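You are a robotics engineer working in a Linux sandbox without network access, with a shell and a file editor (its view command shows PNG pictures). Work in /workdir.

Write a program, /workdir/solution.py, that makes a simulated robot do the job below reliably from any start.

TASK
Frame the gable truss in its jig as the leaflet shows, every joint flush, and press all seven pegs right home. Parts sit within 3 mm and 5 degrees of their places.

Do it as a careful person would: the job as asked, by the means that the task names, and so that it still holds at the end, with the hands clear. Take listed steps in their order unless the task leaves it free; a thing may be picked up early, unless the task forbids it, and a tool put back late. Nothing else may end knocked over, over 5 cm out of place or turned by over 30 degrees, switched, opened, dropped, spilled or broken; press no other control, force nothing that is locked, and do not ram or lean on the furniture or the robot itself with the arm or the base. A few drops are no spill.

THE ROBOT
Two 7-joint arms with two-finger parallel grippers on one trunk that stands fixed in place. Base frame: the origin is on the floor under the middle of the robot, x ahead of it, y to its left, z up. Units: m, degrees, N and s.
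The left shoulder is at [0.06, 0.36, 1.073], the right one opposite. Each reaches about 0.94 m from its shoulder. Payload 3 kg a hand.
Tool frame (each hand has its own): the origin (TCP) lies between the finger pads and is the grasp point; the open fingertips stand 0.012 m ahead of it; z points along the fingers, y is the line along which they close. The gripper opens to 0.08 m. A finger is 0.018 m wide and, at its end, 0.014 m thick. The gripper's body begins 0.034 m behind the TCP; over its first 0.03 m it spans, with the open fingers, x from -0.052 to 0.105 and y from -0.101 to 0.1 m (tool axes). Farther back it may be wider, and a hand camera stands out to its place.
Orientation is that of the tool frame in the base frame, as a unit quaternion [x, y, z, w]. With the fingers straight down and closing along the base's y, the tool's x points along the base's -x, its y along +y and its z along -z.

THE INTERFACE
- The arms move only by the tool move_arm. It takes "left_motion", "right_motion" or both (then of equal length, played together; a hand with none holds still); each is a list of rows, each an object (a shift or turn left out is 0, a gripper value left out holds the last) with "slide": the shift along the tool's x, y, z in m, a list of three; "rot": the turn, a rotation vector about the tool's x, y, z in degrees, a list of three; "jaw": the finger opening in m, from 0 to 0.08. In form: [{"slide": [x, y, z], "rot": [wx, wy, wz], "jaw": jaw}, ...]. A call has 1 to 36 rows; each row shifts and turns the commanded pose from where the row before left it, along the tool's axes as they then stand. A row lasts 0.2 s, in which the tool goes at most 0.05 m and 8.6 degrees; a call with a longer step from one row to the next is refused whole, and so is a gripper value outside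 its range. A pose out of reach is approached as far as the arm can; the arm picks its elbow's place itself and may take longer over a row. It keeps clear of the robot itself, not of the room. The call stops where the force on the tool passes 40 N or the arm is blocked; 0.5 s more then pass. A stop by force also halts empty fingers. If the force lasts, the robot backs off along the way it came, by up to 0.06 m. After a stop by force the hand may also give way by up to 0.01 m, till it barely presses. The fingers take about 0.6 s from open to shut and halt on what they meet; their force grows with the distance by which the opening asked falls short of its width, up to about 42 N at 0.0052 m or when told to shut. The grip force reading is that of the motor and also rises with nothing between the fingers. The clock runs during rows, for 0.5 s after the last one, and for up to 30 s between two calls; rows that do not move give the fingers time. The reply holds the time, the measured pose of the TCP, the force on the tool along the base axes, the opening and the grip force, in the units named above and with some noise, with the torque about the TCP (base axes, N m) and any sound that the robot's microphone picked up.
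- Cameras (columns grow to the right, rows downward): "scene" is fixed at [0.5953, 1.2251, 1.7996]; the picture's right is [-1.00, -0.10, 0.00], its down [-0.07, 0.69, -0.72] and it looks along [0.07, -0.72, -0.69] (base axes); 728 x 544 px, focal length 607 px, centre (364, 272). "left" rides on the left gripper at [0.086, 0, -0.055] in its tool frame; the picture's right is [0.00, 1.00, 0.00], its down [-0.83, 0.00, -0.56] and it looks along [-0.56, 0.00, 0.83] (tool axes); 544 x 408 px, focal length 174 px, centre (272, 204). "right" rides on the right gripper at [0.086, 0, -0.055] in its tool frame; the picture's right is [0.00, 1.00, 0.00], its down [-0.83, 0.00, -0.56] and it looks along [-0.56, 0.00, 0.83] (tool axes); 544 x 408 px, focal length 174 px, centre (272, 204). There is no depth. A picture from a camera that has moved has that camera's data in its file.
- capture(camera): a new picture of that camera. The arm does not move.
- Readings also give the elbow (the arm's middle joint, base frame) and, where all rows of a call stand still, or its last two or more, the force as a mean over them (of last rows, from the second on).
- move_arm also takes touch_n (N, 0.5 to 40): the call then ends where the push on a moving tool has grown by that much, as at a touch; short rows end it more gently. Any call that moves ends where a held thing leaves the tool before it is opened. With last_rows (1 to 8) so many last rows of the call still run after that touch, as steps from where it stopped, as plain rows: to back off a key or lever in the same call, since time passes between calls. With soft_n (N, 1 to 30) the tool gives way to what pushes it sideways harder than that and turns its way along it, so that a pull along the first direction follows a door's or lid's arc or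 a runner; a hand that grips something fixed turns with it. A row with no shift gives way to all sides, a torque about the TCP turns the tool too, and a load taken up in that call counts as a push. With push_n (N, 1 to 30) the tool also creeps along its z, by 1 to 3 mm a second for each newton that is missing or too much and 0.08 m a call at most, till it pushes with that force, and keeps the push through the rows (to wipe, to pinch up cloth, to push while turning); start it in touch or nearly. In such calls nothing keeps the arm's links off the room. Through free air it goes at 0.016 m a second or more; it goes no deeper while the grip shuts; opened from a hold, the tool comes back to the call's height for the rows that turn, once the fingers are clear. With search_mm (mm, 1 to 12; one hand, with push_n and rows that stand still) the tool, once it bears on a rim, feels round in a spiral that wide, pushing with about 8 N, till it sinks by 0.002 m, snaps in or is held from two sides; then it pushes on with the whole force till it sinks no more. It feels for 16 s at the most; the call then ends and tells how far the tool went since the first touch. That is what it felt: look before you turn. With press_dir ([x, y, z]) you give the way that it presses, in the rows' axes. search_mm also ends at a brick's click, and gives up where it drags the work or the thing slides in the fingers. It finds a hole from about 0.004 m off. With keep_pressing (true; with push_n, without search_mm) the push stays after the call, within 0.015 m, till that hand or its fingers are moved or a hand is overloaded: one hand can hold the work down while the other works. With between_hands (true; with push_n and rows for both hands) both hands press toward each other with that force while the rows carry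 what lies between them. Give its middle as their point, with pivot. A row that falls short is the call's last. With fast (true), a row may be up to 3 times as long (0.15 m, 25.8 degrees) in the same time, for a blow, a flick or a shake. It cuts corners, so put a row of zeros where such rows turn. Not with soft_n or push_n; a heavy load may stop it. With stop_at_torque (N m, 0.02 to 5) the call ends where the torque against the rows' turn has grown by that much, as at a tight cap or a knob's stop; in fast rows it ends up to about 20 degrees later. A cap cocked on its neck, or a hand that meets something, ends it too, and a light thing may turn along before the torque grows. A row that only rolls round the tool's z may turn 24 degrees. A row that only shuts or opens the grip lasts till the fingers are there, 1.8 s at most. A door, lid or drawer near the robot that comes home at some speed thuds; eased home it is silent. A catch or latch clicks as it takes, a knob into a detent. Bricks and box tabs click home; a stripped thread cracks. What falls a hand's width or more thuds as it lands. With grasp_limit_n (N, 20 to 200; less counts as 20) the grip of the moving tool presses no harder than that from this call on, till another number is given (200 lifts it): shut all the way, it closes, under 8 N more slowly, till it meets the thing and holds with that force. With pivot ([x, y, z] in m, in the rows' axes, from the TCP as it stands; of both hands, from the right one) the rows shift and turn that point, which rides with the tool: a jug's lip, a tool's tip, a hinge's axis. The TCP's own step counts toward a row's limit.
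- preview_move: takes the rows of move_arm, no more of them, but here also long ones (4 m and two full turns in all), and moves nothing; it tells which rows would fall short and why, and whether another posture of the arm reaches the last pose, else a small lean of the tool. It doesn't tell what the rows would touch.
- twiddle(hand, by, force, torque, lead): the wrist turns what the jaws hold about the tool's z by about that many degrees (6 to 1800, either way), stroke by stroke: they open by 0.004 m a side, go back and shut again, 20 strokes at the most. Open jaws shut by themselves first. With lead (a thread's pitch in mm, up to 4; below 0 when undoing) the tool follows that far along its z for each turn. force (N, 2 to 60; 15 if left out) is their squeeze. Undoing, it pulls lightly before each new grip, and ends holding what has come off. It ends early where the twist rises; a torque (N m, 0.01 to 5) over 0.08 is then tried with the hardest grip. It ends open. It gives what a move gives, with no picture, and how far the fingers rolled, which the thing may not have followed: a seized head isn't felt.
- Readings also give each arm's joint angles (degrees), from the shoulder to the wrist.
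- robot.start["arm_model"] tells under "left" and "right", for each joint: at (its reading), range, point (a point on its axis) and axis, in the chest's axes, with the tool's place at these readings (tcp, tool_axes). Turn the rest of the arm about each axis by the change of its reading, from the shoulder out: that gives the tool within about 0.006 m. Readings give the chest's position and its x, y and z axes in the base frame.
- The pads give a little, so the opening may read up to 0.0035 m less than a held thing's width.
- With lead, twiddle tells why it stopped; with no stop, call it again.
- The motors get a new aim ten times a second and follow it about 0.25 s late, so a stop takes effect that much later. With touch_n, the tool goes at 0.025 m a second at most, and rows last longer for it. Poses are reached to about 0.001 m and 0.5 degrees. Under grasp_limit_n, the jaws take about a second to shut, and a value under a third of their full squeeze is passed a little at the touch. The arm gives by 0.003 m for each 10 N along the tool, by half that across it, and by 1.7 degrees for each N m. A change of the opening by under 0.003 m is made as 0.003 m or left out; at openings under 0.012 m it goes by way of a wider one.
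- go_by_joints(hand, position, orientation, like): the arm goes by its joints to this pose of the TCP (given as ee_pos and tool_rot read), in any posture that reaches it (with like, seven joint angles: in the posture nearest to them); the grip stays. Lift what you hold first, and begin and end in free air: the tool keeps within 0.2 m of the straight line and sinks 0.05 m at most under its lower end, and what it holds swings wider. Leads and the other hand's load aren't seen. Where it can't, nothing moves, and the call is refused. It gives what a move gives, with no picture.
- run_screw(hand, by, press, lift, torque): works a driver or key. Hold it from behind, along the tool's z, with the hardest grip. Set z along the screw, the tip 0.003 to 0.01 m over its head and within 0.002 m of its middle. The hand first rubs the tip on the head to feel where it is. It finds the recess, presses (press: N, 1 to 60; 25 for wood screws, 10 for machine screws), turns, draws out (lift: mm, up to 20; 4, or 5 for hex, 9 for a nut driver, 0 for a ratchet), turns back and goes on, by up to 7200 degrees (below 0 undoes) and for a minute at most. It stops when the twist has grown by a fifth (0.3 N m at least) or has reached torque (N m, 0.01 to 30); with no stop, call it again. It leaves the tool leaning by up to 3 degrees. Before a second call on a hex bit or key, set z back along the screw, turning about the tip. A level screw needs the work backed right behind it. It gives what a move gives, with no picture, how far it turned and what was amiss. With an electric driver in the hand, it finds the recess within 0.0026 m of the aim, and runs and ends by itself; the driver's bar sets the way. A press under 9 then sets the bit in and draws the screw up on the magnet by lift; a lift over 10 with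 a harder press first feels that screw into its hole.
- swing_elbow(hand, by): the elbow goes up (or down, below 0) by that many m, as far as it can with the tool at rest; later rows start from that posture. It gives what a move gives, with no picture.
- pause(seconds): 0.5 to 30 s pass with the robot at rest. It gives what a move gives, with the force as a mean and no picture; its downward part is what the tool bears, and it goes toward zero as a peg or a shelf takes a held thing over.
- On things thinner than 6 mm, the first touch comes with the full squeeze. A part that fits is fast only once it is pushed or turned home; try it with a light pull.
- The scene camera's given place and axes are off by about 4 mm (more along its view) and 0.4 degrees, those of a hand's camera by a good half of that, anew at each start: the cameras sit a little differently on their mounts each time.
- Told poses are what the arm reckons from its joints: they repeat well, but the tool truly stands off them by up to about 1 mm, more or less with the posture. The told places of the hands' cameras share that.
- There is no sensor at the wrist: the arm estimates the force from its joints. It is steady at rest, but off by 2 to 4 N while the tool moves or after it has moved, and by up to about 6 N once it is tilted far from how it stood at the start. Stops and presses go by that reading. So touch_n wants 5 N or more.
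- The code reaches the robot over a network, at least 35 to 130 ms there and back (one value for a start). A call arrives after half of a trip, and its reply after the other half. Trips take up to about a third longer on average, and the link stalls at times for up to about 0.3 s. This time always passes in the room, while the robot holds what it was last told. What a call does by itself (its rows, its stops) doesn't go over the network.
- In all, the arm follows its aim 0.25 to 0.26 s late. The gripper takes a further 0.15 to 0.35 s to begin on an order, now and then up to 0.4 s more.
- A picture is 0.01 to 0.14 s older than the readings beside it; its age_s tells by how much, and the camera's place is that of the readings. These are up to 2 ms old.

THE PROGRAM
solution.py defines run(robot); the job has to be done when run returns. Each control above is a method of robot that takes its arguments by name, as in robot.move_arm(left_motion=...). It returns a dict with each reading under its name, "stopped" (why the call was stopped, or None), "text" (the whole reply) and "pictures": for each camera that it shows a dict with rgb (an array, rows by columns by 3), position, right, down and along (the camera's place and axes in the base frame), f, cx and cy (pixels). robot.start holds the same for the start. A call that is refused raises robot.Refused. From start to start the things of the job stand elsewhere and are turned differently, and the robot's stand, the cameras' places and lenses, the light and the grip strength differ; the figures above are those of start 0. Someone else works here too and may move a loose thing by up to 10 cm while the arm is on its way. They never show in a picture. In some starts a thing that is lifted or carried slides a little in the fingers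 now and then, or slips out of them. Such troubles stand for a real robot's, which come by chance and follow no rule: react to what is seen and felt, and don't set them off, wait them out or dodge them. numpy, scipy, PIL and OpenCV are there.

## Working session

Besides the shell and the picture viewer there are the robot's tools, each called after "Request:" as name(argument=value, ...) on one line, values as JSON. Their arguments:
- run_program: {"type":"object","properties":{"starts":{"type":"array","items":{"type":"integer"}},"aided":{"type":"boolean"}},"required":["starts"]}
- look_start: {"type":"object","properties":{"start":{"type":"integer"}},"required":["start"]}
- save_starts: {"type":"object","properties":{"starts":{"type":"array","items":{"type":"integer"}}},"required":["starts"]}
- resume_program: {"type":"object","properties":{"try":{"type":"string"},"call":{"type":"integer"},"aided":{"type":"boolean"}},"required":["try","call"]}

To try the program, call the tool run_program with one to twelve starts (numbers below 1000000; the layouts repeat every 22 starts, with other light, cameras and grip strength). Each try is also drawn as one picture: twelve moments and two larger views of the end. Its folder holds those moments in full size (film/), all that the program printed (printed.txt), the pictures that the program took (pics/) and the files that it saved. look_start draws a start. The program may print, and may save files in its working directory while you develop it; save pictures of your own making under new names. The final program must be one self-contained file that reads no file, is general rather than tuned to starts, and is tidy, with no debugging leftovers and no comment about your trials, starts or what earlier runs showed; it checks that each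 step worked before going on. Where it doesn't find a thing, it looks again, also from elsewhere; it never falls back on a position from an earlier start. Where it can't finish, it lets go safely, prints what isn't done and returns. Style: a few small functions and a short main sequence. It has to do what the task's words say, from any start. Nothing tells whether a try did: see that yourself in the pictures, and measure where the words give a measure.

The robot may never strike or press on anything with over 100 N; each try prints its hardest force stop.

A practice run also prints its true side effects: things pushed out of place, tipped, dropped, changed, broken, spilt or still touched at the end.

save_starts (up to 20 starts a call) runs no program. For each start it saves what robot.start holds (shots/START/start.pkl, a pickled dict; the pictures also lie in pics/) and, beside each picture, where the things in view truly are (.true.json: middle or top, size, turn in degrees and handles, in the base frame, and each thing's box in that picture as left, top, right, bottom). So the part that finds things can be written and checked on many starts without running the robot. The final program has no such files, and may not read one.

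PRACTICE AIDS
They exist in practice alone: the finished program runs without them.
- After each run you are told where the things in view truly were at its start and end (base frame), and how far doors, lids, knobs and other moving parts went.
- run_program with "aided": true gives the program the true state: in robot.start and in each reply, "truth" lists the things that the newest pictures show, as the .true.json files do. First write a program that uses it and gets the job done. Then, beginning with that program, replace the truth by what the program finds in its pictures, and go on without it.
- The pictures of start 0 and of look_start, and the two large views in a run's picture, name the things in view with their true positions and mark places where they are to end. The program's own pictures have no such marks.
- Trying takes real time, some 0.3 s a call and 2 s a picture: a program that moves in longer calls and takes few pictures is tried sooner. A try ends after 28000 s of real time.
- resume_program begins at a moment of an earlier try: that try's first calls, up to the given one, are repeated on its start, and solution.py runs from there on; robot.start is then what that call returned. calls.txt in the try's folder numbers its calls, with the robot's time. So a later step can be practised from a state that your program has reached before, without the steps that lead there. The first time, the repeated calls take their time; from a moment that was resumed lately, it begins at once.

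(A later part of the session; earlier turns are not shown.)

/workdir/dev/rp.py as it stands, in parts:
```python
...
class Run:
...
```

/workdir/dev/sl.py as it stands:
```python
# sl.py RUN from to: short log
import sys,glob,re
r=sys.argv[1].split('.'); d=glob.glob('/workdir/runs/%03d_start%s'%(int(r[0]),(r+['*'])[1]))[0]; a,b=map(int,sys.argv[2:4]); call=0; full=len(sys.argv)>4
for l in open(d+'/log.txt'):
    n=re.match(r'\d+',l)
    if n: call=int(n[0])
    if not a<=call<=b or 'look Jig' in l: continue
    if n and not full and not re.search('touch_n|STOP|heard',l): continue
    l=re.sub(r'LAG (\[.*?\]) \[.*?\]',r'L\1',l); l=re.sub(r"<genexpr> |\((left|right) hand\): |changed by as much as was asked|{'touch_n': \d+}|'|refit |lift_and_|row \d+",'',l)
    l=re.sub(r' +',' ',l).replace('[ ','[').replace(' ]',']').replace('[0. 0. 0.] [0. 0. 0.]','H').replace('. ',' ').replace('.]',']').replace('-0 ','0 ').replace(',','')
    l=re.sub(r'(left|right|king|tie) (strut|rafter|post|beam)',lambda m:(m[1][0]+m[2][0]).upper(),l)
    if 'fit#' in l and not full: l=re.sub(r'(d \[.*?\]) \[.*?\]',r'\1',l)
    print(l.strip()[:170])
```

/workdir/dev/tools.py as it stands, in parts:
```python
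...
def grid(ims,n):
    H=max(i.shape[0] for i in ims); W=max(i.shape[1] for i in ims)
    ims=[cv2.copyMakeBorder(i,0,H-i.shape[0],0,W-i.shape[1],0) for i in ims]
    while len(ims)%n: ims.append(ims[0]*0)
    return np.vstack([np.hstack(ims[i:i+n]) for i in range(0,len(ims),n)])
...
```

View /tmp/o.png

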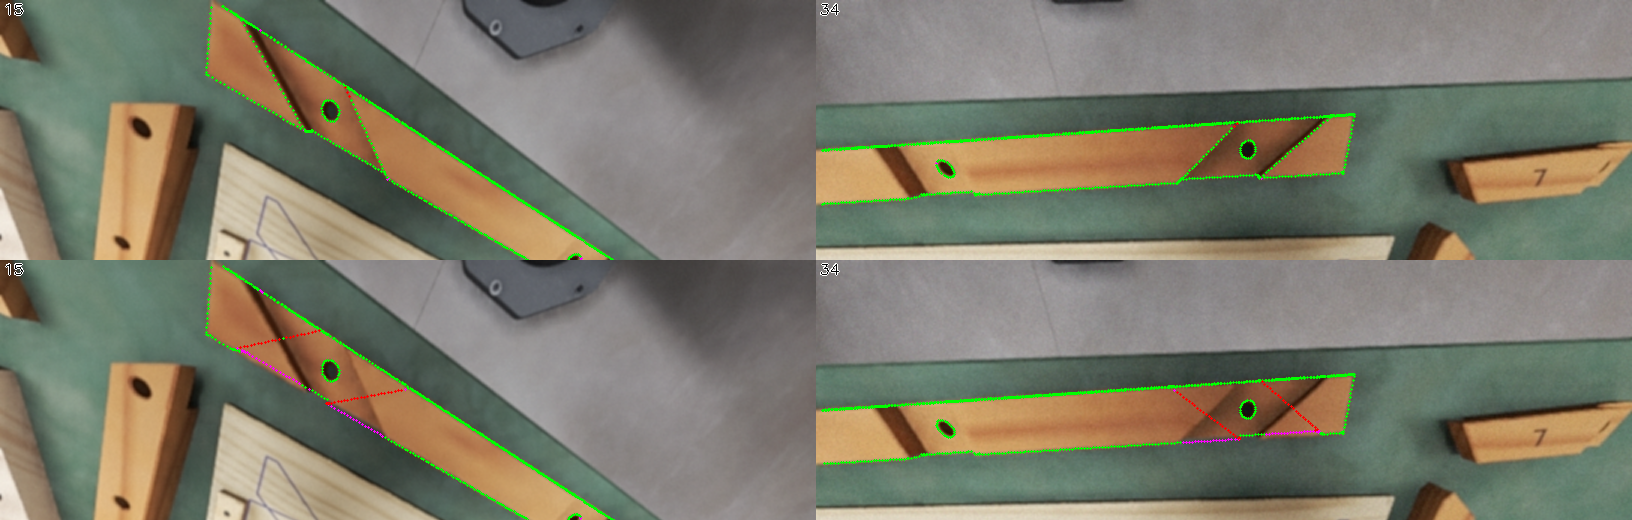

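```bash
cd /workdir/dev; grep -h -B2 "left the tool" ../runs/01[457]_*/log.txt | sed 's/  */ /g; s/<genexpr>//' | cut -c1-100 | grep -v fit; python3 sl.py 17.10 306 341 f | grep -v "fit#"; python3 sl.py 17.5 445 473 f;  python3 - <<'E'
from rp import *
r=Run('17.5'); ids=[i for i in sorted(r.files) if 455<i<475]; print(ids)
ims=[cv2.imread(r.files[i]) for i in ids[:4]]
r=Run('17.8'); ids=[i for i in sorted(r.files) if 369<i<381]; print(ids)
ims+=[cv2.imread(r.files[i]) for i in ids[:2]]
cv2.imwrite('/tmp/o.png',grid(ims,3))
E
```

```text
101 l lower_timber [ -90.9 -486.4 36.4] w32.0 F [-1.3, 0.5, -2.5] 
102 l travel [ -90.7 -486. 94.2] w32.0 F [0.0, 0.3, -2.2] 
103 l travel [ -34. -353.8 94.7] w0.0 F [-1.1, 0.0, -1.2] STOP row 9 (left hand): the held thing lef
--
103 l lift_and_lower [-83.8 474.1 41. ] w32.0 F [1.0, 0.7, -1.2] 
104 l travel [-83.7 474. 87.3] w18.3 F [0.1, 0.7, 0.2] STOP row 4 (left hand): the held thing left t
--
65 l  [104.2 506. 39.5] w57.0 F [-1.8, 1.0, -5.9] 
66 l  [104.2 505.4 92.2] w57.0 F [-0.1, 1.1, -2.1] 
67 l  [102. 506.4 92. ] w24.4 F [0.0, 1.7, -2.4] STOP row 1 (left hand): the held thing left the too
--
103 l  [-170.7 486. 40.6] w32.0 F [-0.3, 1.4, -3.1] 
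104 l  [-171.1 485.6 86.1] w0.0 F [-1.4, 1.7, -2.9] STOP row 4 (left hand): the held thing left the 
--
245 r  [ 210. -420.5 42. ] w38.0 F [-1.9, 0.2, -2.8] 
246 r  [ 210.2 -420.5 92.3] w38.0 F [-0.7, -0.2, -2.2] 
247 r  [ 140.6 -420. 92.6] w0.0 F [-1.1, -0.8, -0.8] STOP row 5 (right hand): the held thing left th
--
367 l  [114.3 422.2 92.1] w38.1 F [-0.7, 0.1, -0.1] 
368 l  [100.1 422.5 92.5] w38.1 F [-0.2, 0.4, -1.0] 
369 l  [ 87.2 315.8 92.2] w0.0 F [1.1, 1.3, 0.8] STOP row 8 (left hand): the held thing left the too
--
144 l  [145.1 412. 41.1] w38.1 F [0.5, 0.9, -2.6] 
145 l  [144.9 411.6 91.3] w0.0 F [-0.2, -0.6, -1.8] STOP row 5 (left hand): the held thing left the 
306 l [-8 -330.4 161.8] w80.0 F [2.3 1.0 2.6]
>> best_fit (RS [301 303 305 307] 0.99 [170 -200.2 28.3] [-0.33 -0.03 -156.99])
>> best_fit (LS [301 303 305 307] 0.62 [169.7 -199.9 28.4] [-0.02 -0.13 96.91])
>> plan_carry None
>> plan_carry (RS left [0 0 0] lean 18 y-1 [278.3 -224.4 0] [0 0 -156.87] True)
308 l [37.2 -417.5 136] w48.1 F [0.6 0.5 1.0] [left hand out of reach approached as far as the arm can: (: the arm is stretched; short by 0.014 m and 1.0 degrees)]
309 l [36.8 -417.4 135.2] w48.1 F [0.0 0.3 1.4] [left hand out of reach approached as far as the arm can: (: the arm is stretched; short by 0.009 m and 0.0 degrees)]
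311 l [37 -417.3 135.7] w48.1 F [-0.1 0.2 1.3]
312 l [34.2 -416.5 137.3] w48.1 F [0.3 1.1 2.0] [left hand out of reach approached as far as the arm can: (: the arm is stretched; short by 0.002 m and 4.0 degrees)]
313 l [37.2 -401.1 142.4] w80.0 F [-0.1 -1.2 1.4] [left hand out of reach approached as far as the arm can: (: the arm is stretched; short by 0.007 m and 4.0 degrees)]
315 l [37.7 -401.3 142] w80.0 F [-1.5 -1.6 -0.3] [left hand out of reach approached as far as the arm can: (: the arm is stretched; short by 0.008 m and 0.0 degrees)]
317 l [38.3 -401.5 144] w80.0 F [1.1 0.1 1.3] [left hand out of reach approached as far as the arm can: (: the arm is stretched; short by 0.006 m and 0.0 degrees)]
319 l [38.6 -401 143.8] w80.0 F [0.4 -0.2 1.7] [left hand out of reach approached as far as the arm can: (: the arm is stretched; short by 0.008 m and 0.0 degrees)]
>> best_fit (RS [314 316 318 320] 0.21 [10.8 -300 52.9] [-33.28 3.76 -53.35])
321 l [40 -400.3 145.8] w80.0 F [0.6 0.4 2.6] [left hand out of reach approached as far as the arm can: (: the arm is stretched; short by 0.011 m and 1.0 degrees)]
322 r [-30.4 -618.3 182.8] w80.0 F [-0.8 0.4 -0.2]
324 r [129.6 -619.4 180.5] w80.0 F [-0.8 -0.6 1.0]
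326 r [100.1 -619 181.3] w80.0 F [-0.3 0.7 0.2]
327 r [106.8 -571.4 183.3] w80.0 F [1.0 -2.1 -0.3] STOP passed its limit at 57 N [right hand out of reach approached as far as the arm can: (: the arm would meet the othe
329 r [101.3 -577.6 185.1] w80.0 F [3.7 -2.0 1.7] STOP passed its limit at 51 N [right hand out of reach approached as far as the arm can: (: the arm would meet the other
>> best_fit (RS [323 325 328 330] 0.29 [195.1 -707.7 15.5] [-23.22 -1.59 54.45])
331 l [50 -406.8 144.8] w80.0 F [0.8 -1.1 0.9] [left hand out of reach approached as far as the arm can: (: the arm is stretched; short by 0.003 m and 0.0 degrees)]
332 r [99.5 -580.8 185.8] w80.0 F [2.0 -1.0 0.5] STOP passed its limit at 49 N [right hand out of reach approached as far as the arm can: (: the arm would meet the other 
334 r [105 -576 185.5] w80.0 F [0.1 -1.1 2.0] STOP passed its limit at 51 N [right hand out of reach approached as far as the arm can: (: the arm would meet the other arm
336 r [101.6 -578.9 186.7] w80.0 F [7.2 -4.4 1.4]
337 r [107.2 -576.2 188.8] w80.0 F [0.5 -2.7 0.6] STOP passed its limit at 64 N
339 r [100.5 -578 187] w80.0 F [6.7 -4.0 0.8]
340 r [101.7 -579.5 186.6] w80.0 F [-0.3 -2.8 -1.7] STOP passed its limit at 60 N
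>> best_fit (RS [333 335 338 341] 0.58 [168.2 -200.6 28.1] [-3.96 -1.01 -153.89])
445 l [-1.4 -0.5 100.4] w0.0 F [0.3 3.0 -2.6]
>> press_peg [0 0 0]
>> plan_carry (peg right [0 0 0] lean 0 y+1 [0 -260 25] [0 0 30] True)
446 l [-163 293.7 237.1] w80.0 F [0.4 2.9 -2.1]
447 r [100.2 -539.4 96.2] w80.0 F [-2.3 0.4 -1.2]
448 r [110.8 -539.4 95.3] w28.2 F [-1.8 -0.5 -1.1]
449 r [110.4 -539.6 76.4] w28.2 F [-1.6 -0.3 0.3]
fit#227 peg [450] 0.95 d [1.1 -0.7 0.1] [0.15 -0.01 0] at [111.9 -540.3 -5.1] [-0.42 0.11 6.99]
451 r [112.1 -540 72.1] w28.2 F [-1.5 -0.4 -0.1]
452 r [112 -540.6 45.4] w28.2 F [-1.7 -0.2 -0.7]
453 r [112 -540.5 45.5] w11.0 F [-1.7 -0.2 -0.7]
454 r [112.2 -540.7 70.9] w11.0 F [-2.6 0.0 -1.6]
455 r [112 -540.3 114.3] w11.0 F [-1.5 0.2 -0.2]
456 r [99.4 -541 113.8] w11.0 F [-2.2 0.7 -0.8]
457 r [0.1 -260.6 127.2] w11.0 F [-1.6 -0.2 -0.8]
458 r [0.2 -259.8 124.1] w11.0 F [-2.7 0.4 -0.9]
fit#229 peg [459] 1.00 d [-0.9 0.2 -0] [0 -1.96 -0] at [-1 -259.7 74.4] [0.73 -1.91 29.79]
fit#230 peg [459] 1.00 d [0.3 0.2 -0.8] [0.04 -1.22 0] at [0.1 -259.1 73.6] [0.58 -1.18 29.79]
fit#231 measure hole [459] 1.00 d [-0.6 0.6 -0] [0 0 0] at [-0.8 -259.8 -0] [0 0 30]
460 r [0.1 -259.1 120.8] w11.0 F [-2.8 -0.1 -0.2]
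461 r [-0.4 -259 69.7] w11.0 F [-1.4 0.6 -1.8]
462 r [-0.4 -259 69.8] w18.0 F [-1.3 0.6 -1.8]
463 r [-0.6 -258.4 104.4] w18.0 F [-2.2 -0.4 -1.1]
fit#233 peg [464] 0.52 d [-0.1 -1 -3.2] [0.43 -0.03 0] at [-0.8 -260.2 16.5] [0.58 -0.09 29.79]
465 r [-51.1 -329.3 129.8] w80.0 F [-1.4 0.7 -0.2]
467 r [109.1 -329.8 130.1] w80.0 F [-2.8 -0.7 -0.7]
469 r [99.8 -330 129.7] w80.0 F [-1.4 0.1 -1.1]
470 r [74.5 -209.8 129.9] w80.0 F [-2.4 1.3 -0.8]
472 r [-51.1 -189 130.5] w80.0 F [-1.4 -0.3 -1.1]
>> best_fit (peg [466 468 471 473] 0.49 [-0.6 -258.6 80.6] [-2.71 -0.22 131.98])
[459, 464, 466, 468, 471, 473]
[373, 375, 378, 380]
```

View /tmp/o.png

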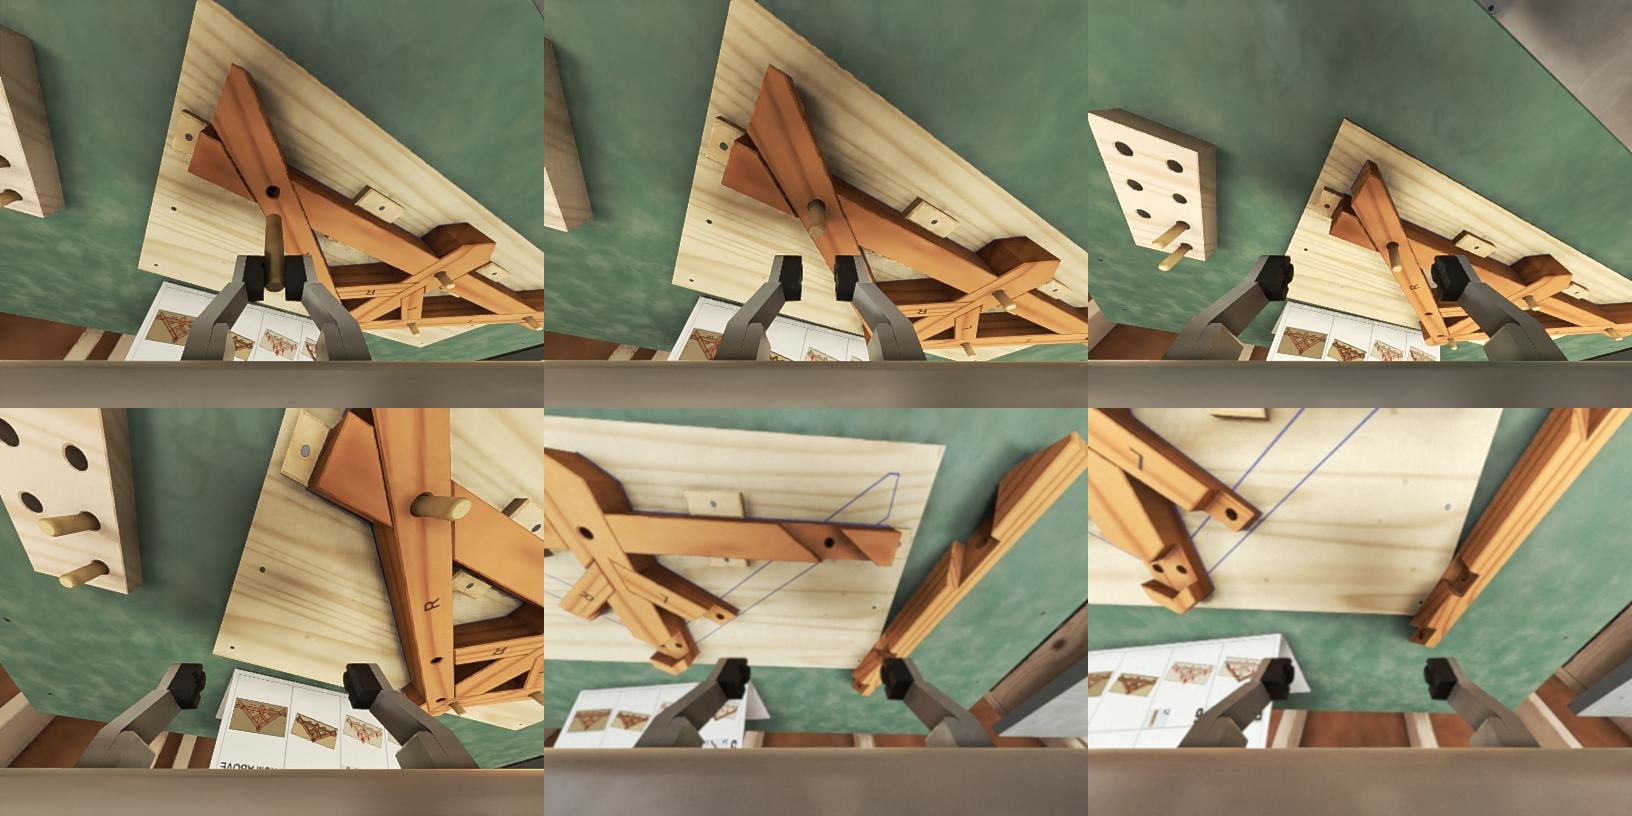

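```bash
cd /workdir/dev; python3 sl.py 17.10 276 305 f | grep -v "fit#" | cut -c1-200; grep -m2 "out of reach" ../runs/017_start10/log.txt; grep -c "out of reach" ../runs/01[57]*/log.txt;  grep -h "out of reach" ../runs/017_start{0,1,5,6,8,9,11,12,18}/log.txt ../runs/015*/log.txt | cut -c1-250 | head
```

```text
277 l [89.6 -65.1 54.3] w48.1 F [2.4 -0.1 1.6]
278 l [89.8 -65.7 27.7] w48.1 F [2.6 0.2 0.3]
279 l [90 -65.5 28] w31.9 F [2.6 -0.1 0.2]
281 l [89.6 -65.7 53.3] w31.9 F [1.3 -0.4 0.5]
282 l [89.6 -65 92.1] w31.9 F [1.2 0.0 0.9]
283 l [170.1 -200 92.8] w31.9 F [1.5 1.1 0.7]
284 l [169.8 -199.8 78.4] w31.9 F [1.1 -0.7 1.8]
285 l [169.9 -199.7 78.4] w31.9 F [0.9 -0.8 1.8]
287 l [169.5 -199.8 72.9] w31.9 F [0.2 0.1 1.0]
288 l [170 -200.4 27.8] w31.9 F [-0.9 2.1 6.8] L[0.2 -0.4 4.8]
289 l [170 -200.4 27.7] w38.0 F [0.3 0.4 1.4]
290 l [169.7 -198.9 100.6] w38.0 F [0.9 0.1 0.8]
>> plan_carry None
>> plan_carry (RS left [0 0 0] lean 18 y-1 [278.3 -224.4 0] [0 0 -156.87] True)
293 l [167.8 -197.3 99.3] w48.1 F [1.4 0.4 0.0]
294 l [168.4 -194.9 87.9] w48.1 F [0.8 -0.5 1.1] [left hand out of reach approached as far as the arm can: (: the arm is stretched; short by 0.012 m and 0.0 degrees)]
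296 l [169.6 -193.3 80.6] w48.1 F [0.2 -0.2 1.3] [left hand out of reach approached as far as the arm can: (: the arm is stretched; short by 0.009 m and 0.0 degrees)]
297 l [170.6 -191.5 72.8] w48.1 F [1.6 -0.5 1.7] [left hand out of reach approached as far as the arm can: (: the arm is stretched; short by 0.005 m and 0.0 degrees)]
298 l [170.4 -191.5 72.7] w48.1 F [1.6 -0.5 1.7]
299 l [160 -192.1 97.5] w48.1 F [0.6 0.2 1.1] [left hand out of reach approached as far as the arm can: (: joint 7 at its end (1 is at the shoulder); short by 0.001 m and
300 l [103.3 -103.8 177.5] w80.0 F [-0.5 -0.1 2.6]
302 l [35.1 -77.9 151] w80.0 F [1.2 -0.7 2.3]
304 l [-10.7 -185.7 144.1] w80.0 F [1.1 1.5 2.3]
294 l <genexpr> [ 168.4 -194.9   87.9] w48.1 F [0.8, -0.5, 1.1]    ['left hand out of reach, approached as far as the arm can: row 1 (row 1: the arm is stretched; short by 0.012 m and 0.0 degrees)']
296 l <genexpr> [ 169.6 -193.3   80.6] w48.1 F [0.2, -0.2, 1.3]    ['left hand out of reach, approached as far as the arm can: row 1 (row 1: the arm is stretched; short by 0.009 m and 0.0 degrees)']
../runs/015_start0/log.txt:0
../runs/015_start18/log.txt:0
../runs/015_start2/log.txt:0
../runs/015_start7/log.txt:0
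../runs/017_start0/log.txt:0
../runs/017_start1/log.txt:0
../runs/017_start10/log.txt:49
../runs/017_start11/log.txt:0
../runs/017_start12/log.txt:0
../runs/017_start18/log.txt:0
../runs/017_start5/log.txt:0
../runs/017_start6/log.txt:0
../runs/017_start8/log.txt:0
../runs/017_start9/log.txt:0
```

```bash
cd /workdir/dev; ls; wc -l src/*.py; cat build.sh; cat src/a_geom.py
```

```text
base.py
build.sh
col.npy
dbg.py
ed.py
ex1.py
ex2.py
ex3.py
fitjig.py
fitjig19.py
jigfit.npy
jigfit19.npy
jigs.json
lg.sh
mkres.py
mo.py
p1.py
p2.py
res.py
rp.py
sh.py
sheet.py
sheet0.png
sheet1.png
sheet2.png
sheet3.png
sl.py
sol.py
src
src_v1
st.py
t1.py
t10.py
t11.py
t12.py
t13.py
t14.py
t15.py
t16.py
t17.py
t18.py
t19.py
t2.py
t3.py
t4.py
t5.py
t6.py
t7.py
t8.py
t9.py
tools.py
tv.py
v.png
v2.png
  238 src/a_geom.py
  261 src/b_vision.py
  192 src/c_arm.py
  124 src/d_frame.py
  208 src/e_pegs.py
  101 src/z_main.py
 1124 total
#!/bin/bash
# build.sh [dev file ...]: joins src/*.py into sol.py; solution.py = sol.py + dev files
cd /workdir/dev; python3 - "$@" <<'P'
import glob,sys
s='\n\n'.join(open(f).read() for f in sorted(glob.glob('src/*.py')))
open('sol.py','w').write(s)
open('../solution.py','w').write(s+''.join('\n\n'+open(f).read() for f in sys.argv[1:]))
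P
"""Frame the gable truss in its jig and peg it.

All poses are 4 x 4 matrices in the jig's frame: the origin lies on the board under the tie beam's
middle, x points to the apex, y to the left. Each timber is drawn where it belongs in the truss, so
its pose is the identity once it is in its place. Drawings are in mm, everything else in m.
"""
import itertools
from collections import Counter

import cv2
import numpy as np
from numpy.linalg import inv, norm
from scipy.optimize import least_squares
from scipy.spatial.distance import cdist
from scipy.spatial.transform import Rotation

X, Y, Z = np.eye(3)
HOME = np.eye(4)
BOARD_HEIGHT = 0.752        # rough height of the jig's board over the floor
BENCH = -0.012              # the bench top, from the board's top
BENCH_FRONT = -0.21         # the bench's front edge lies at least this far before the tie beam
THICK = 0.038               # every timber's thickness
PEG_LENGTH, PEG_RADIUS = 0.055, 0.006
EDGE, BRINK, LINE, RIM = range(4)   # marks: a timber's outline, a step into the dark, a drawn line, a peg's outline


class Trouble(Exception):
    """A step did not work."""


# ---------------------------------------------------------------- geometry

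def frame(xyz=(0, 0, 0), turn=(0, 0, 0)):
    pose = np.eye(4)
    pose[:3, :3] = Rotation.from_rotvec(turn, degrees=True).as_matrix()
    pose[:3, 3] = xyz
    return pose


def turn_of(pose):
    return Rotation.from_matrix(pose[:3, :3]).as_rotvec(degrees=True)


def apply(pose, points):
    return np.asarray(points) @ pose[:3, :3].T + pose[:3, 3]


def raised(pose, by):
    return frame(by * Z) @ pose


def unit(v):
    return v / (norm(v, axis=-1, keepdims=True) + 1e-12)


def bearing(v):
    return np.degrees(np.arctan2(v[1], v[0]))


def lattice(*axes):
    return np.array(list(itertools.product(*axes)), float)


def stroke(a, b, kind, out=Z, rounding=0.0, step=2.5):
    """Marks along a straight line, a row each: place, tangent, outward side, rounding, kind."""
    a, b = np.array(a, float), np.array(b, float)
    count = max(1, round(norm(b - a) / step))
    return [[*(a + (i + 0.5) / count * (b - a) - rounding * out), *unit(b - a), *out, rounding, kind]
            for i in range(count)]


def circle(centre, radius, kind, facing=0, rounding=0.0):
    """Marks round a hole, or round a peg's end that faces up (1) or down (-1)."""
    spokes = [np.array([np.cos(a), np.sin(a), 0]) for a in np.radians(range(0, 360, 15))]
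    return [[*(centre + radius * s), *np.cross(Z, s), *(s + facing * Z if facing else -s), rounding, kind]
            for s in spokes]


def edges(polygon, low, high, rounding=0.0):
    """Marks along the edges of an upright prism."""
    if cv2.contourArea(np.float32(polygon), True) < 0:
        polygon = polygon[::-1]
    marks, corners, up = [], np.c_[polygon, np.full(len(polygon), low)], (high - low) * Z
    for before, a, b in zip(np.roll(corners, 1, 0), corners, np.roll(corners, -1, 0)):
        out = np.cross(unit(b - a), Z)
        marks += stroke(a, b, EDGE, out - Z) + stroke(a + up, b + up, EDGE, out + Z, rounding)
        marks += stroke(a, a + up, EDGE, out + np.cross(unit(a - before), Z))
    return marks


def rectangle(x0, x1, y0, y1):
    return np.array([(x0, y0), (x1, y0), (x1, y1), (x0, y1)], float)


def mirrored(points):
    return [(p[0], -p[1], *p[2:]) for p in points[::-1]]


class Shape:
    """Flat layers of polygons, with the marks by which a camera can place them."""
    centre, twin = HOME, None

    def __init__(self, layers, depth, marks):
        corners = np.vstack([polygon for layer in layers for polygon in layer])
        self.depth = depth
        self.low, self.high = np.r_[corners.min(0) - 2, 0], np.r_[corners.max(0) + 2, depth * len(layers)]
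        self.cells = np.zeros((len(layers) + 2, *np.int32((self.high - self.low)[:2] * 2 + 1)), np.uint8)
        for cells, layer in zip(self.cells[1:], layers):
            for polygon in layer:
                cv2.fillPoly(cells, [np.int32((polygon - self.low[:2])[:, ::-1] * 32)], 1, shift=4)
        self.table = np.array(marks)
        grid = (lattice(*map(np.arange, self.low, self.high, (6, 6, 9.5))) + 4.5 * Z) / 1000
        self.core = grid[self.holds(grid)]

    def holds(self, points):
        """Which of these points (own frame) lie in the wood."""
        index = (points * 1000 - self.low)[..., [2, 0, 1]] * [1 / self.depth, 2, 2] + [1, 0.5, 0.5]
        index = np.int32(np.clip(index, 0, np.array(self.cells.shape) - 1))
        return self.cells[index[..., 0], index[..., 1], index[..., 2]] > 0

    def crosses(self, eye, points, beyond=np.inf):
        """Which rays from the eye (own frame) meet the wood, up to `beyond` times the way to the points."""
        rays = points - eye
        ends = np.sort((np.array([self.low, self.high])[:, None] / 1000 - eye) / (rays + 1e-12), axis=0)
        enter, leave = np.maximum(ends[0].max(1), 0), np.minimum(ends[1].min(1), beyond)
        met = leave > enter
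        steps = np.linspace(enter[met] + 1e-4, leave[met] - 1e-4, 40)
        met[met] = self.holds(eye + steps[..., None] * rays[met]).any(0)
        return met

    def marks(self, eye):
        """The marks that show from the eye (own frame): places, tangents, outward sides, kinds."""
        points, tangents, kinds = self.table[:, :3] / 1000, self.table[:, 3:6], self.table[:, 10]
        out = unit(np.cross(points - eye, tangents))
        out *= np.where((out * self.table[:, 6:9]).sum(1, keepdims=True) < 0, -1, 1)
        points = points + self.table[:, 9:10] / 1000 * out
        shown = ~self.crosses(eye, points + 0.0013 * out, np.where(np.isin(kinds, (EDGE, RIM)), np.inf, 0.98))
        sunk = (kinds == BRINK) & (points[:, 2] < 0.03)
        shown[sunk] = ~self.crosses(eye * [1, 1, 0.88], points[sunk], 0.98)
        return points[shown], tangents[shown], out[shown], kinds[shown]


class Timber(Shape):
    """A half-lapped member. `hold` is where it balances in a grip, `shifts` are other grips along it."""

    def __init__(self, name, lower, upper, holes, hold, axis, width, shifts, letter=None):
        layers = [[np.array(p, float) for p in layer] for layer in (lower, upper)]
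        marks = sum([edges(p, 0, 19) for p in layers[0]] + [edges(p, 19, 38, 1.6) for p in layers[1]], [])
        for x, y, z in holes:
            marks += circle(np.array([x, y, min(z, 37)]), 6.5, BRINK)
        self.axis = np.r_[axis, 0.0]
        if letter is not None:
            stem, across = np.r_[hold[:2], 38] + letter * self.axis, 5.5 * np.cross(Z, self.axis)
            marks += stroke(stem - across, stem + across, LINE, step=0.6)
        super().__init__(layers, 19, marks)
        self.name, self.width, self.shifts = name, width / 1000, np.array(shifts) / 1000
        self.centre = frame(np.array(hold) / 1000, bearing(axis) * Z)
        self.outline = [apply(inv(self.centre), np.c_[p, 0 * p[:, 0]] / 1000)[:, :2] for p in sum(layers, [])]
        self.peg_holes = [np.array(hole) / 1000 for hole in holes if hole[2] == 38]


class Peg(Shape):
    """A peg standing on its origin."""
    name, width, centre = "peg", 2 * PEG_RADIUS, frame((0, 0, PEG_LENGTH - 0.005))

    def __init__(self):
        marks = stroke((6, 0, 2), (6, 0, 53), RIM, X, 6) + stroke((-6, 0, 2), (-6, 0, 53), RIM, -X, 6)
        marks += circle(53 * Z, 4, RIM, 1, 2) + circle(2 * Z, 4, RIM, -1, 2)
        super().__init__([[np.array(circle(0 * Z, 6, RIM))[:, :2]]], 55, marks)


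class Rack(Shape):
    """The block in which the loose pegs stand."""
    name, outline = "peg block", [rectangle(-42.5, 42.5, -90, 90) / 1000]
    slots = lattice((-0.021, 0.021), (-0.0645, -0.0215, 0.0215, 0.0645), [0.008])

    def __init__(self):
        top = np.c_[1000 * self.outline[0], [28] * 4]
        marks = [m for a, b in zip(np.roll(top, 1, 0), top) for m in stroke(a, b, BRINK, np.cross(unit(b - a), Z))]
        super().__init__([[top[:, :2]]], 28, marks)


class Jig(Shape):
    """The board's drawn outline and the six blocks that hold the tie beam."""
    centre, outline = frame((0.08, 0, 0)), [rectangle(-174, 174, -370, 370) / 1000]

    def __init__(self):
        lines = [[(19, 0), (19, 335), (-19, 335), (-19, 0)], [(-69, 0), (-47, 28.5), (221, 28.5), (243, 0)],
                 [(218.75, 0), (-28.75, 330), (-69, 330), (-69, 320.3), (171.25, 0)],
                 [(68, 9), (28, 9), (116.7, 127.3), (136.7, 100.6), (68, 9)]]
        blocks = [rectangle(20, 41, 104, 156), rectangle(-44, -20, 100, 162), rectangle(-19, 19, 338, 362)]
        marks = [m for line in lines + [mirrored(line) for line in lines] for a, b in zip(line, line[1:])
                 for m in stroke((*a, 0), (*b, 0), LINE, step=3)]
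        super().__init__([blocks + [block * [1, -1] for block in blocks]], 11, marks)


def both_sides(name, lower, upper, holes, hold, axis, width, shifts, letters):
    left = Timber("left " + name, lower, upper, holes, hold, axis, width, shifts, letters[0])
    right = Timber("right " + name, [mirrored(p) for p in lower], [mirrored(p) for p in upper],
                   mirrored(holes), *mirrored([axis, hold]), width, shifts, letters[1])
    left.twin, right.twin = right, left
    return [left, right]


def draw_timbers():
    """The six timbers in the leaflet's order."""
    inner, end = [(-19, 29.5), (19, 29.5), (19, 201.3), (-19, 252)], [(-19, 318.7), (19, 268), (19, 335), (-19, 335)]
    tie = Timber("tie beam", [[(-19, -335), (19, -335), (19, 335), (-19, 335)]],
                 [inner, end, mirrored(inner), mirrored(end)], [(0, 0, 19), (0, 260, 19), (0, -260, 19)],
                 hold=(0, 0, 17), axis=(0, 1), width=38, shifts=(-160, -100, -40, 40, 100, 160))
    side = [(148.6, 28.5), (83.9, 28.5), (68.5, 8), (26, 8), (41.4, 28.5), (-47, 28.5)]
    post = Timber("king post", [[(-69, 0), (-47, -28.5), (-20, -28.5), (-20, 28.5), (-47, 28.5)],
                                [(20, -28.5), (221, -28.5), (243, 0), (221, 28.5), (20, 28.5)]],
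                  [[(170, 0)] + side + [(-69, 0)] + mirrored(side),
                   [(220, 0), (198.6, -28.5), (221, -28.5), (243, 0), (221, 28.5), (198.6, 28.5)]],
                  [(0, 0, 38), (184.1, 14.5, 19), (184.1, -14.5, 19)],
                  hold=(96, 0, 28), axis=(1, 0), width=57, shifts=(-130, -96, -66, 15, 30, 114))
    struts = both_sides("strut", [[(43.4, 29.5), (83.4, 29.5), (136.7, 100.6), (116.7, 127.3)]],
                        [[(28, 9), (68, 9), (115.6, 72.5), (95.6, 99.2)]], [(118.1, 102.5, 19)],
                        hold=(90, 65, 28), axis=(0.6, 0.8), width=32, shifts=(-15,), letters=(-17.9, -25.1))
    rafters = both_sides("rafter", [[(149.1, 29.5), (196.6, 29.5), (20, 265), (20, 201.7), (95.6, 100.8),
                                     (116.7, 129), (138, 100.6), (116.9, 72.5)],
                                    [(-20, 255), (-20, 318.3), (-28.75, 330), (-69, 330), (-69, 320.3)]],
                         [[(170.9, 0.5), (218.4, 0.5), (-28.75, 330), (-69, 330), (-69, 320.3)]],
                         [(184.1, 14.5, 38), (118.1, 102.5, 38), (0, 260, 38)],
                         hold=(72, 164, 28), axis=(0.6, -0.8), width=38, shifts=range(-180, 181, 15),
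                         letters=(-25.2, -17.8))
    return [tie, post] + struts + rafters


JIG, RACK, TIMBERS = Jig(), Rack(), draw_timbers()
HOLES = sorted((hole * [1, 1, 0] for timber in TIMBERS for hole in timber.peg_holes), key=lambda hole: -hole[1])
PEGS = [Peg() for _ in HOLES]
PEG_HOLE = Shape([[np.zeros((3, 2))]], 1, circle(37.2 * Z, 6.9, BRINK))


def floor_under(points):
    return np.where((abs(points[..., :2] - JIG.centre[:2, 3]) < JIG.outline[0][2]).all(-1), 0, BENCH)
```

```bash
cd /workdir/dev; cat src/b_vision.py
```

```text
# ---------------------------------------------------------------- seeing

CAMERA = frame((0.0856, 0, -0.0545), -34.2 * Y) @ frame(turn=90 * Z)    # a hand camera in its tool's frame


class View:
    """A picture and its camera's pose; `jaw` tells where the fingers hide a hand camera's view."""

    def __init__(self, picture, base=HOME, mount=HOME, jaw=None):
        self.rgb = np.float32(picture["rgb"])
        self.focal, self.middle = picture["f"], np.array([picture["cx"], picture["cy"]]) - 0.5
        axes = np.transpose([picture["right"], picture["down"], picture["along"]])
        self.told = frame(picture["position"], turn_of(axes))
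        self.pose = base @ self.told @ mount
        self.free = np.zeros(self.rgb.shape[:2], np.uint8)
        self.free[4:-4, 4:-4] = 1
        if jaw is not None:
            self.hide_gripper(jaw / 2)

    def hide_gripper(self, half):
        tip = lattice((-0.011, 0.011), (half - 0.002, half + 0.017), (-0.013, 0.014))
        stem = np.r_[lattice((-0.012, 0.012), (half, half + 0.019), [-0.008]),
                     lattice((-0.014, 0.014), (half + 0.003, half + 0.031), (-0.024, -0.04))]
        for corners, side in itertools.product((tip, stem), (1, -1)):
            pixels = self.project(apply(self.pose @ inv(CAMERA), corners * [1, side, 1]))
            cv2.fillConvexPoly(self.free, cv2.convexHull(np.int32(pixels.round())), 0)
        self.free[int(self.middle[1] + 0.77 * self.focal):] = 0

    def project(self, points):
        seen = apply(inv(self.pose), points)
        return self.middle + self.focal * seen[..., :2] / np.maximum(seen[..., 2:], 1e-4)


def sample(image, pixels):
    where = np.clip(pixels, -9, 9999).astype(np.float32).reshape(len(pixels), -1, 2)
    return cv2.remap(image, where, None, cv2.INTER_LINEAR).reshape(pixels.shape[:-1] + image.shape[2:])


def colour_balance(view):
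    """Gains that take the colour cast out of a view of the bare board, whose colour pales with the light."""
    pixels = view.project(lattice(np.arange(-0.08, 0.24, 0.01), np.arange(-0.3, 0.3, 0.01), [0]))
    board = sample(view.rgb, pixels[sample(view.free, pixels) > 0]) + 1
    board = board[board[:, 0] <= max(250, np.percentile(board[:, 0], 20))]
    green = board[:, 1:2]
    return np.median([1.068, 1, 0.874] * green * (green / 210) ** [-0.2, 0, 0.25] / board, axis=0)


def tones(rgb):
    """Warmth, greenness and lightness, as logarithms so that exposure changes the first two little."""
    r, g, b = np.moveaxis(np.log(rgb + 8), -1, 0)
    return r - b, g - r, (r + g) / 2


def materials(rgb):
    """Which pixels look like timber, like the bench, and like pale wood."""
    warm, green, light = tones(rgb)
    timber, bench = warm > np.interp(light, (4.7, 5.5), (0.68, 0.38)), green > 0.09
    return timber, bench, (warm > 0.07) & (light > 4.7) & ~timber & ~bench


def timber_tint(rgb):
    timber, bench, pale = materials(rgb)
    return 1.0 * timber - bench - pale


def pale_tint(rgb):
    timber, bench, pale = materials(rgb)
    return 1.0 * pale - bench - timber


def peg_tint(rgb):
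    """Oak is yellower than the board and less red than the timber; bright colours pale."""
    warm, green, light = tones(rgb)
    glare = np.maximum(light - 4.8, 0)
    return np.tanh(np.minimum(20 * (warm + green + 0.23 * glare - 0.35), 8 * (warm + 3.6 * green - 0.7 * glare + 0.5)))


def visible_marks(view, shape, pose, others):
    """The shape's marks that lie in the picture and clear of the other things."""
    eye = view.pose[:3, 3]
    points, tangents, out, kinds = shape.marks(apply(inv(pose), eye))
    keep = sample(view.free, view.project(apply(pose, points))) > 0
    for (other, where), aside in itertools.product(others, (-0.002, 0.003)):
        beside = apply(inv(where) @ pose, (points + aside * out)[keep])
        keep[keep] = ~other.crosses(apply(inv(where), eye), beside, np.where(kinds[keep] == EDGE, np.inf, 1))
    return points[keep], tangents[keep], out[keep], kinds[keep]


def read_profiles(colours, kinds):
    """Where each mark shows in its colour profile (pixels from the middle), and whether it does."""
    warm, green, light = tones(colours)
    cooler = np.maximum(warm[:, 2:-8] - warm[:, 8:-2], green[:, 8:-2] - green[:, 2:-8]) / 0.16
    contrast = norm(np.log(colours[:, 3:-7] + 8) - np.log(colours[:, 7:-3] + 8), axis=2) / 0.18
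    strength = np.choose(np.int32(kinds)[:, None], [
        cooler,
        np.maximum(cooler, (light[:, 3:-7] - light[:, 7:-3]) / 0.15),
        (np.minimum(light[:, :-10], light[:, 10:]) - light[:, 5:-5]) / 0.07,
        contrast ** 0.2 * (warm[:, :-10] > 0.35)])
    middle = (strength.shape[1] - 1) / 2
    best = (strength * (1 - 0.4 * np.linspace(-1, 1, strength.shape[1]) ** 2)).argmax(1)
    rows = np.arange(len(best))
    near = colours[rows[:, None], best[:, None] + np.arange(11)]
    slope = np.maximum((np.diff(near[:, 1:10], axis=1) * (near[:, 9:10] - near[:, 1:2])).sum(2), 0) ** 2 + 1e-9
    grey = near[..., :2].sum(2)
    dip = np.linspace(grey[:, 0], grey[:, -1], 11).T - grey
    dip = np.maximum(dip - 0.3 * dip.max(1, keepdims=True), 0) + 1e-9
    fine = np.where(kinds == LINE, dip @ np.arange(-5, 6) / dip.sum(1), slope @ np.arange(-3.5, 4) / slope.sum(1))
    return (best + fine - middle) / 2, strength[rows, best] > 1


def match(view, shape, pose, reach, others):
    """Seek each visible mark within `reach` pixels: places, pixels found, normals, found or not, kinds."""
    points, tangents, out, kinds = visible_marks(view, shape, pose, others)
    if not len(points):
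        return points, np.zeros((0, 2)), np.zeros((0, 2)), np.zeros(0, bool), kinds
    pixels, ahead, outside = (view.project(apply(pose, points + 1e-4 * d)) for d in (0, tangents, out))
    along = unit(ahead - pixels)
    normals = along[:, ::-1] * [1, -1]
    normals *= np.where((normals * (outside - pixels)).sum(1, keepdims=True) < 0, -1, 1)
    across = np.arange(-reach - 2.5, reach + 2.6, 0.5)[:, None] * normals[:, None]
    colours = np.mean([sample(view.rgb, (pixels + k * along)[:, None] + across) for k in (-1, 0, 1)], axis=0)
    offsets, found = read_profiles(colours, kinds)
    return points, pixels + offsets[:, None] * normals, normals, found, kinds


def fit(shape, guess, views, slack, reach, others=()):
    """Pull a shape onto its marks in the views. Returns its pose and the share of marks that agree.

    `slack` is how far the guess may be off: along, across and up in mm, then roll, pitch and yaw in degrees.
    """
    def posed(change):
        return guess @ shape.centre @ frame(change[:3] / 1000, change[3:]) @ inv(shape.centre)

    def misses(change):
        return np.concatenate([((view.project(apply(posed(change), points)) - pixels) * normals).sum(1)
                               for view, (points, pixels, normals, _, _) in zip(views, matches)])

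    change, stiffness = np.zeros(6), np.array(slack, float) ** -2
    for span in [s for s in (24, 16, 11, 7, 5, 3, 2, 2) if s <= reach]:
        matches = [match(view, shape, posed(change), span, others) for view in views]
        found, kinds = (np.concatenate([m[i] for m in matches]) for i in (3, 4))
        miss, step = misses(change), np.zeros(6)
        slopes = np.stack([(misses(change + e / 100) - miss) * 100 for e in np.eye(6)], axis=1)
        for scale in np.geomspace(span, max(span / 8, 0.4), 6):
            weighed = slopes.T * found / (1 + ((miss + slopes @ step) / scale) ** 2)
            step = -np.linalg.solve(weighed @ slopes + np.diag(stiffness), weighed @ miss + stiffness * change)
        change += step
    scales = np.concatenate([view.focal / norm(apply(guess, m[0]) - view.pose[:3, 3], axis=1)
                             for view, m in zip(views, matches)])
    agree = found & (abs(misses(change)) < np.maximum(1.3, 0.0007 * scales))
    shares = [agree[group].mean() for group in (kinds == EDGE, kinds != EDGE) if group.sum() >= 12]
    return posed(change), min(shares, default=0.0)


class Plan:
    """A map from above of where the views show a tint at all of the given heights."""

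    def __init__(self, views, tint, heights, low, high, cell):
        self.low, self.cell = np.array(low), cell
        x, y = np.meshgrid(*(np.arange(a, b, cell) for a, b in zip(low, high)), indexing="ij")
        total, weights = np.zeros(x.shape), np.full(x.shape, 1.0)
        for view in views:
            tinted = np.float32(tint(cv2.GaussianBlur(view.rgb, (0, 0), 0.7)) * view.free)
            levels = [np.dstack([x, y, np.full(x.shape, z)]) for z in heights]
            vote = np.min([sample(tinted, view.project(level)) for level in levels], axis=0)
            weight = (view.focal / norm(levels[0] - view.pose[:3, 3], axis=2) / 100) ** 2
            total += weight * vote
            weights += weight * abs(vote)
        self.votes = np.float32(total / weights)

    def blank(self, things):
        for thing, pose in things:
            cells = (apply(pose, thing.table[:, :3] / 1000)[:, :2] - self.low) / self.cell
            cv2.fillConvexPoly(self.votes, cv2.convexHull(np.int32(cells[:, ::-1].round())), 0)

    def stencil(self, outline, yaw):
        half = int(max(norm(p, axis=1).max() for p in outline) / self.cell) + 6
        inside = np.zeros((2 * half + 1,) * 2, np.uint8)
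        for polygon in outline:
            cells = polygon @ frame(turn=yaw * Z)[:2, :2].T / self.cell + half
            cv2.fillPoly(inside, [np.int32(cells[:, ::-1] * 16)], 1, shift=4)
        ring = cv2.dilate(inside, cv2.getStructuringElement(cv2.MORPH_ELLIPSE, (9, 9))) - inside
        return np.float32(inside / inside.sum() - ring / ring.sum()) / 2

    def candidates(self, outline, yaws, count):
        """The places where an outline fits best, as (x, y, yaw)."""
        peaks = []
        for yaw in yaws:
            score = cv2.filter2D(self.votes, -1, self.stencil(outline, yaw), borderType=cv2.BORDER_CONSTANT)
            tops = np.argwhere((score == cv2.dilate(score, np.ones((7, 7)))) & (score > 0.2))
            peaks += [(score[i, j], *(self.low + self.cell * np.array([i, j])), yaw) for i, j in tops]
        chosen = []
        for _, x, y, yaw in sorted(peaks, reverse=True):
            if len(chosen) < count and all(np.hypot(x - a, y - b) > 0.025 or 20 < (yaw - c) % 360 < 340
                                           for a, b, c in chosen):
                chosen.append((x, y, yaw))
        return chosen


def find_jig(views):
    """The jig's pose in the views' frame, or None."""
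    plan = Plan(views, pale_tint, [BOARD_HEIGHT], (0.2, -0.9), (1.3, 1.2), 0.005)
    fits = [fit(JIG, frame((x, y, BOARD_HEIGHT), yaw * Z) @ inv(JIG.centre), [view], (15, 15, 5, 0.3, 0.3, 3), 7)
            for x, y, yaw in plan.candidates(JIG.outline, range(-30, 31, 2), 3) for view in views]
    pose, share = max(fits, key=lambda f: f[1], default=(None, 0))
    return pose if share > 0.55 else None


def overlap(thing, pose, others):
    """The share of a thing that would lie inside the others or the bench."""
    core = apply(pose, thing.core)
    return np.mean(np.any([core[:, 2] < floor_under(core)]
                          + [other.holds(apply(inv(where), core)) for other, where in others], axis=0))


def best_fit(thing, guesses, views, slack, reach, others):
    """The guess that fits best where the thing can lie, as (pose, share)."""
    fits = [fit(thing, guess, views, slack, reach, others) for guess in guesses]
    return max((f for f in fits if overlap(thing, f[0], others) < 0.2), key=lambda f: f[1], default=(None, 0))


def flat_guesses(thing, views, others, area, floor, count):
    """Poses in which a timber or the peg block may lie at about this height."""
    plan = Plan(views, pale_tint if thing is RACK else timber_tint, [floor + 0.008, floor + 0.027], *area, 0.004)
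    plan.blank([(other, pose) for other, pose in others if floor < 0.02])
    return [frame((x, y, floor + thing.centre[2, 3]), yaw * Z) @ inv(thing.centre)
            for x, y, yaw in plan.candidates(thing.outline, range(0, 360, 4), count)]


def peg_guesses(views, others, area, count):
    """Poses in which a loose peg may lie, lean or stand: where its colour stands out in all views."""
    def tint_at(points):
        return np.mean([sample(tinted, view.project(points)) for view, tinted in zip(views, tints)], axis=0)

    tints = [np.float32(np.where(view.free, peg_tint(cv2.GaussianBlur(view.rgb, (0, 0), 0.7)), -0.5)) for view in views]
    cells = lattice(*map(np.arange, (*area[0], BENCH + 0.006), (*area[1], 0.07), (0.004, 0.004, 0.006)))
    cells = cells[np.argsort(-tint_at(cells.reshape(-1, len(set(cells[:, 2])), 3)).ravel())[:6000]]
    cells = cells[(cells[:, 2] > floor_under(cells))
                  & ~np.any([other.holds(apply(inv(pose), cells)) for other, pose in others], axis=0)][:1500]
    rod, rated = lattice([0], [0], np.linspace(-0.022, 0.022, 5)), []
    for yaw, pitch in itertools.product(range(0, 180, 12), (-65, -40, -15, 0, 15, 40, 65, 90)):
        turn = frame(turn=yaw * Z) @ frame(turn=(90 - pitch) * Y)
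        inside, left, right, ends = (tint_at(cells[:, None] + apply(turn, points)).mean(1)
                                     for points in (rod, rod + 0.01 * Y, rod - 0.01 * Y, 1.55 * rod[::4]))
        score = inside - 0.7 * np.maximum(left, right) - 0.3 * ends
        rated += [(score[i], frame(cells[i]) @ turn) for i in np.argsort(-score)[:40]]
    chosen = []
    for _, pose in sorted(rated, key=lambda r: -r[0]):
        if len(chosen) < count and all(norm((pose - other)[:3, 3]) > 0.012 for other in chosen):
            chosen.append(pose)
    return [pose @ frame(-PEG_LENGTH / 2 * Z) for pose in chosen]


def search(thing, views, others, area, fallen):
    """The best match in an area for a thing that lies flat on the bench or may have fallen, as (pose, share)."""
    if thing in PEGS:
        return best_fit(thing, peg_guesses(views, others, area, 10), views, (5, 5, 8, 12, 12, 0.01), 5, others)
    if fallen:
        guesses = [guess for floor in (BENCH, 0.012, 0.036) for guess in flat_guesses(thing, views, others, area, floor, 8)]
        return best_fit(thing, guesses, views, (15, 10, 10, 6, 8, 5), 11, others)
    return best_fit(thing, flat_guesses(thing, views, others, area, BENCH, 8), views, (15, 10, 1, 0.3, 0.3, 5), 7, others)
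```

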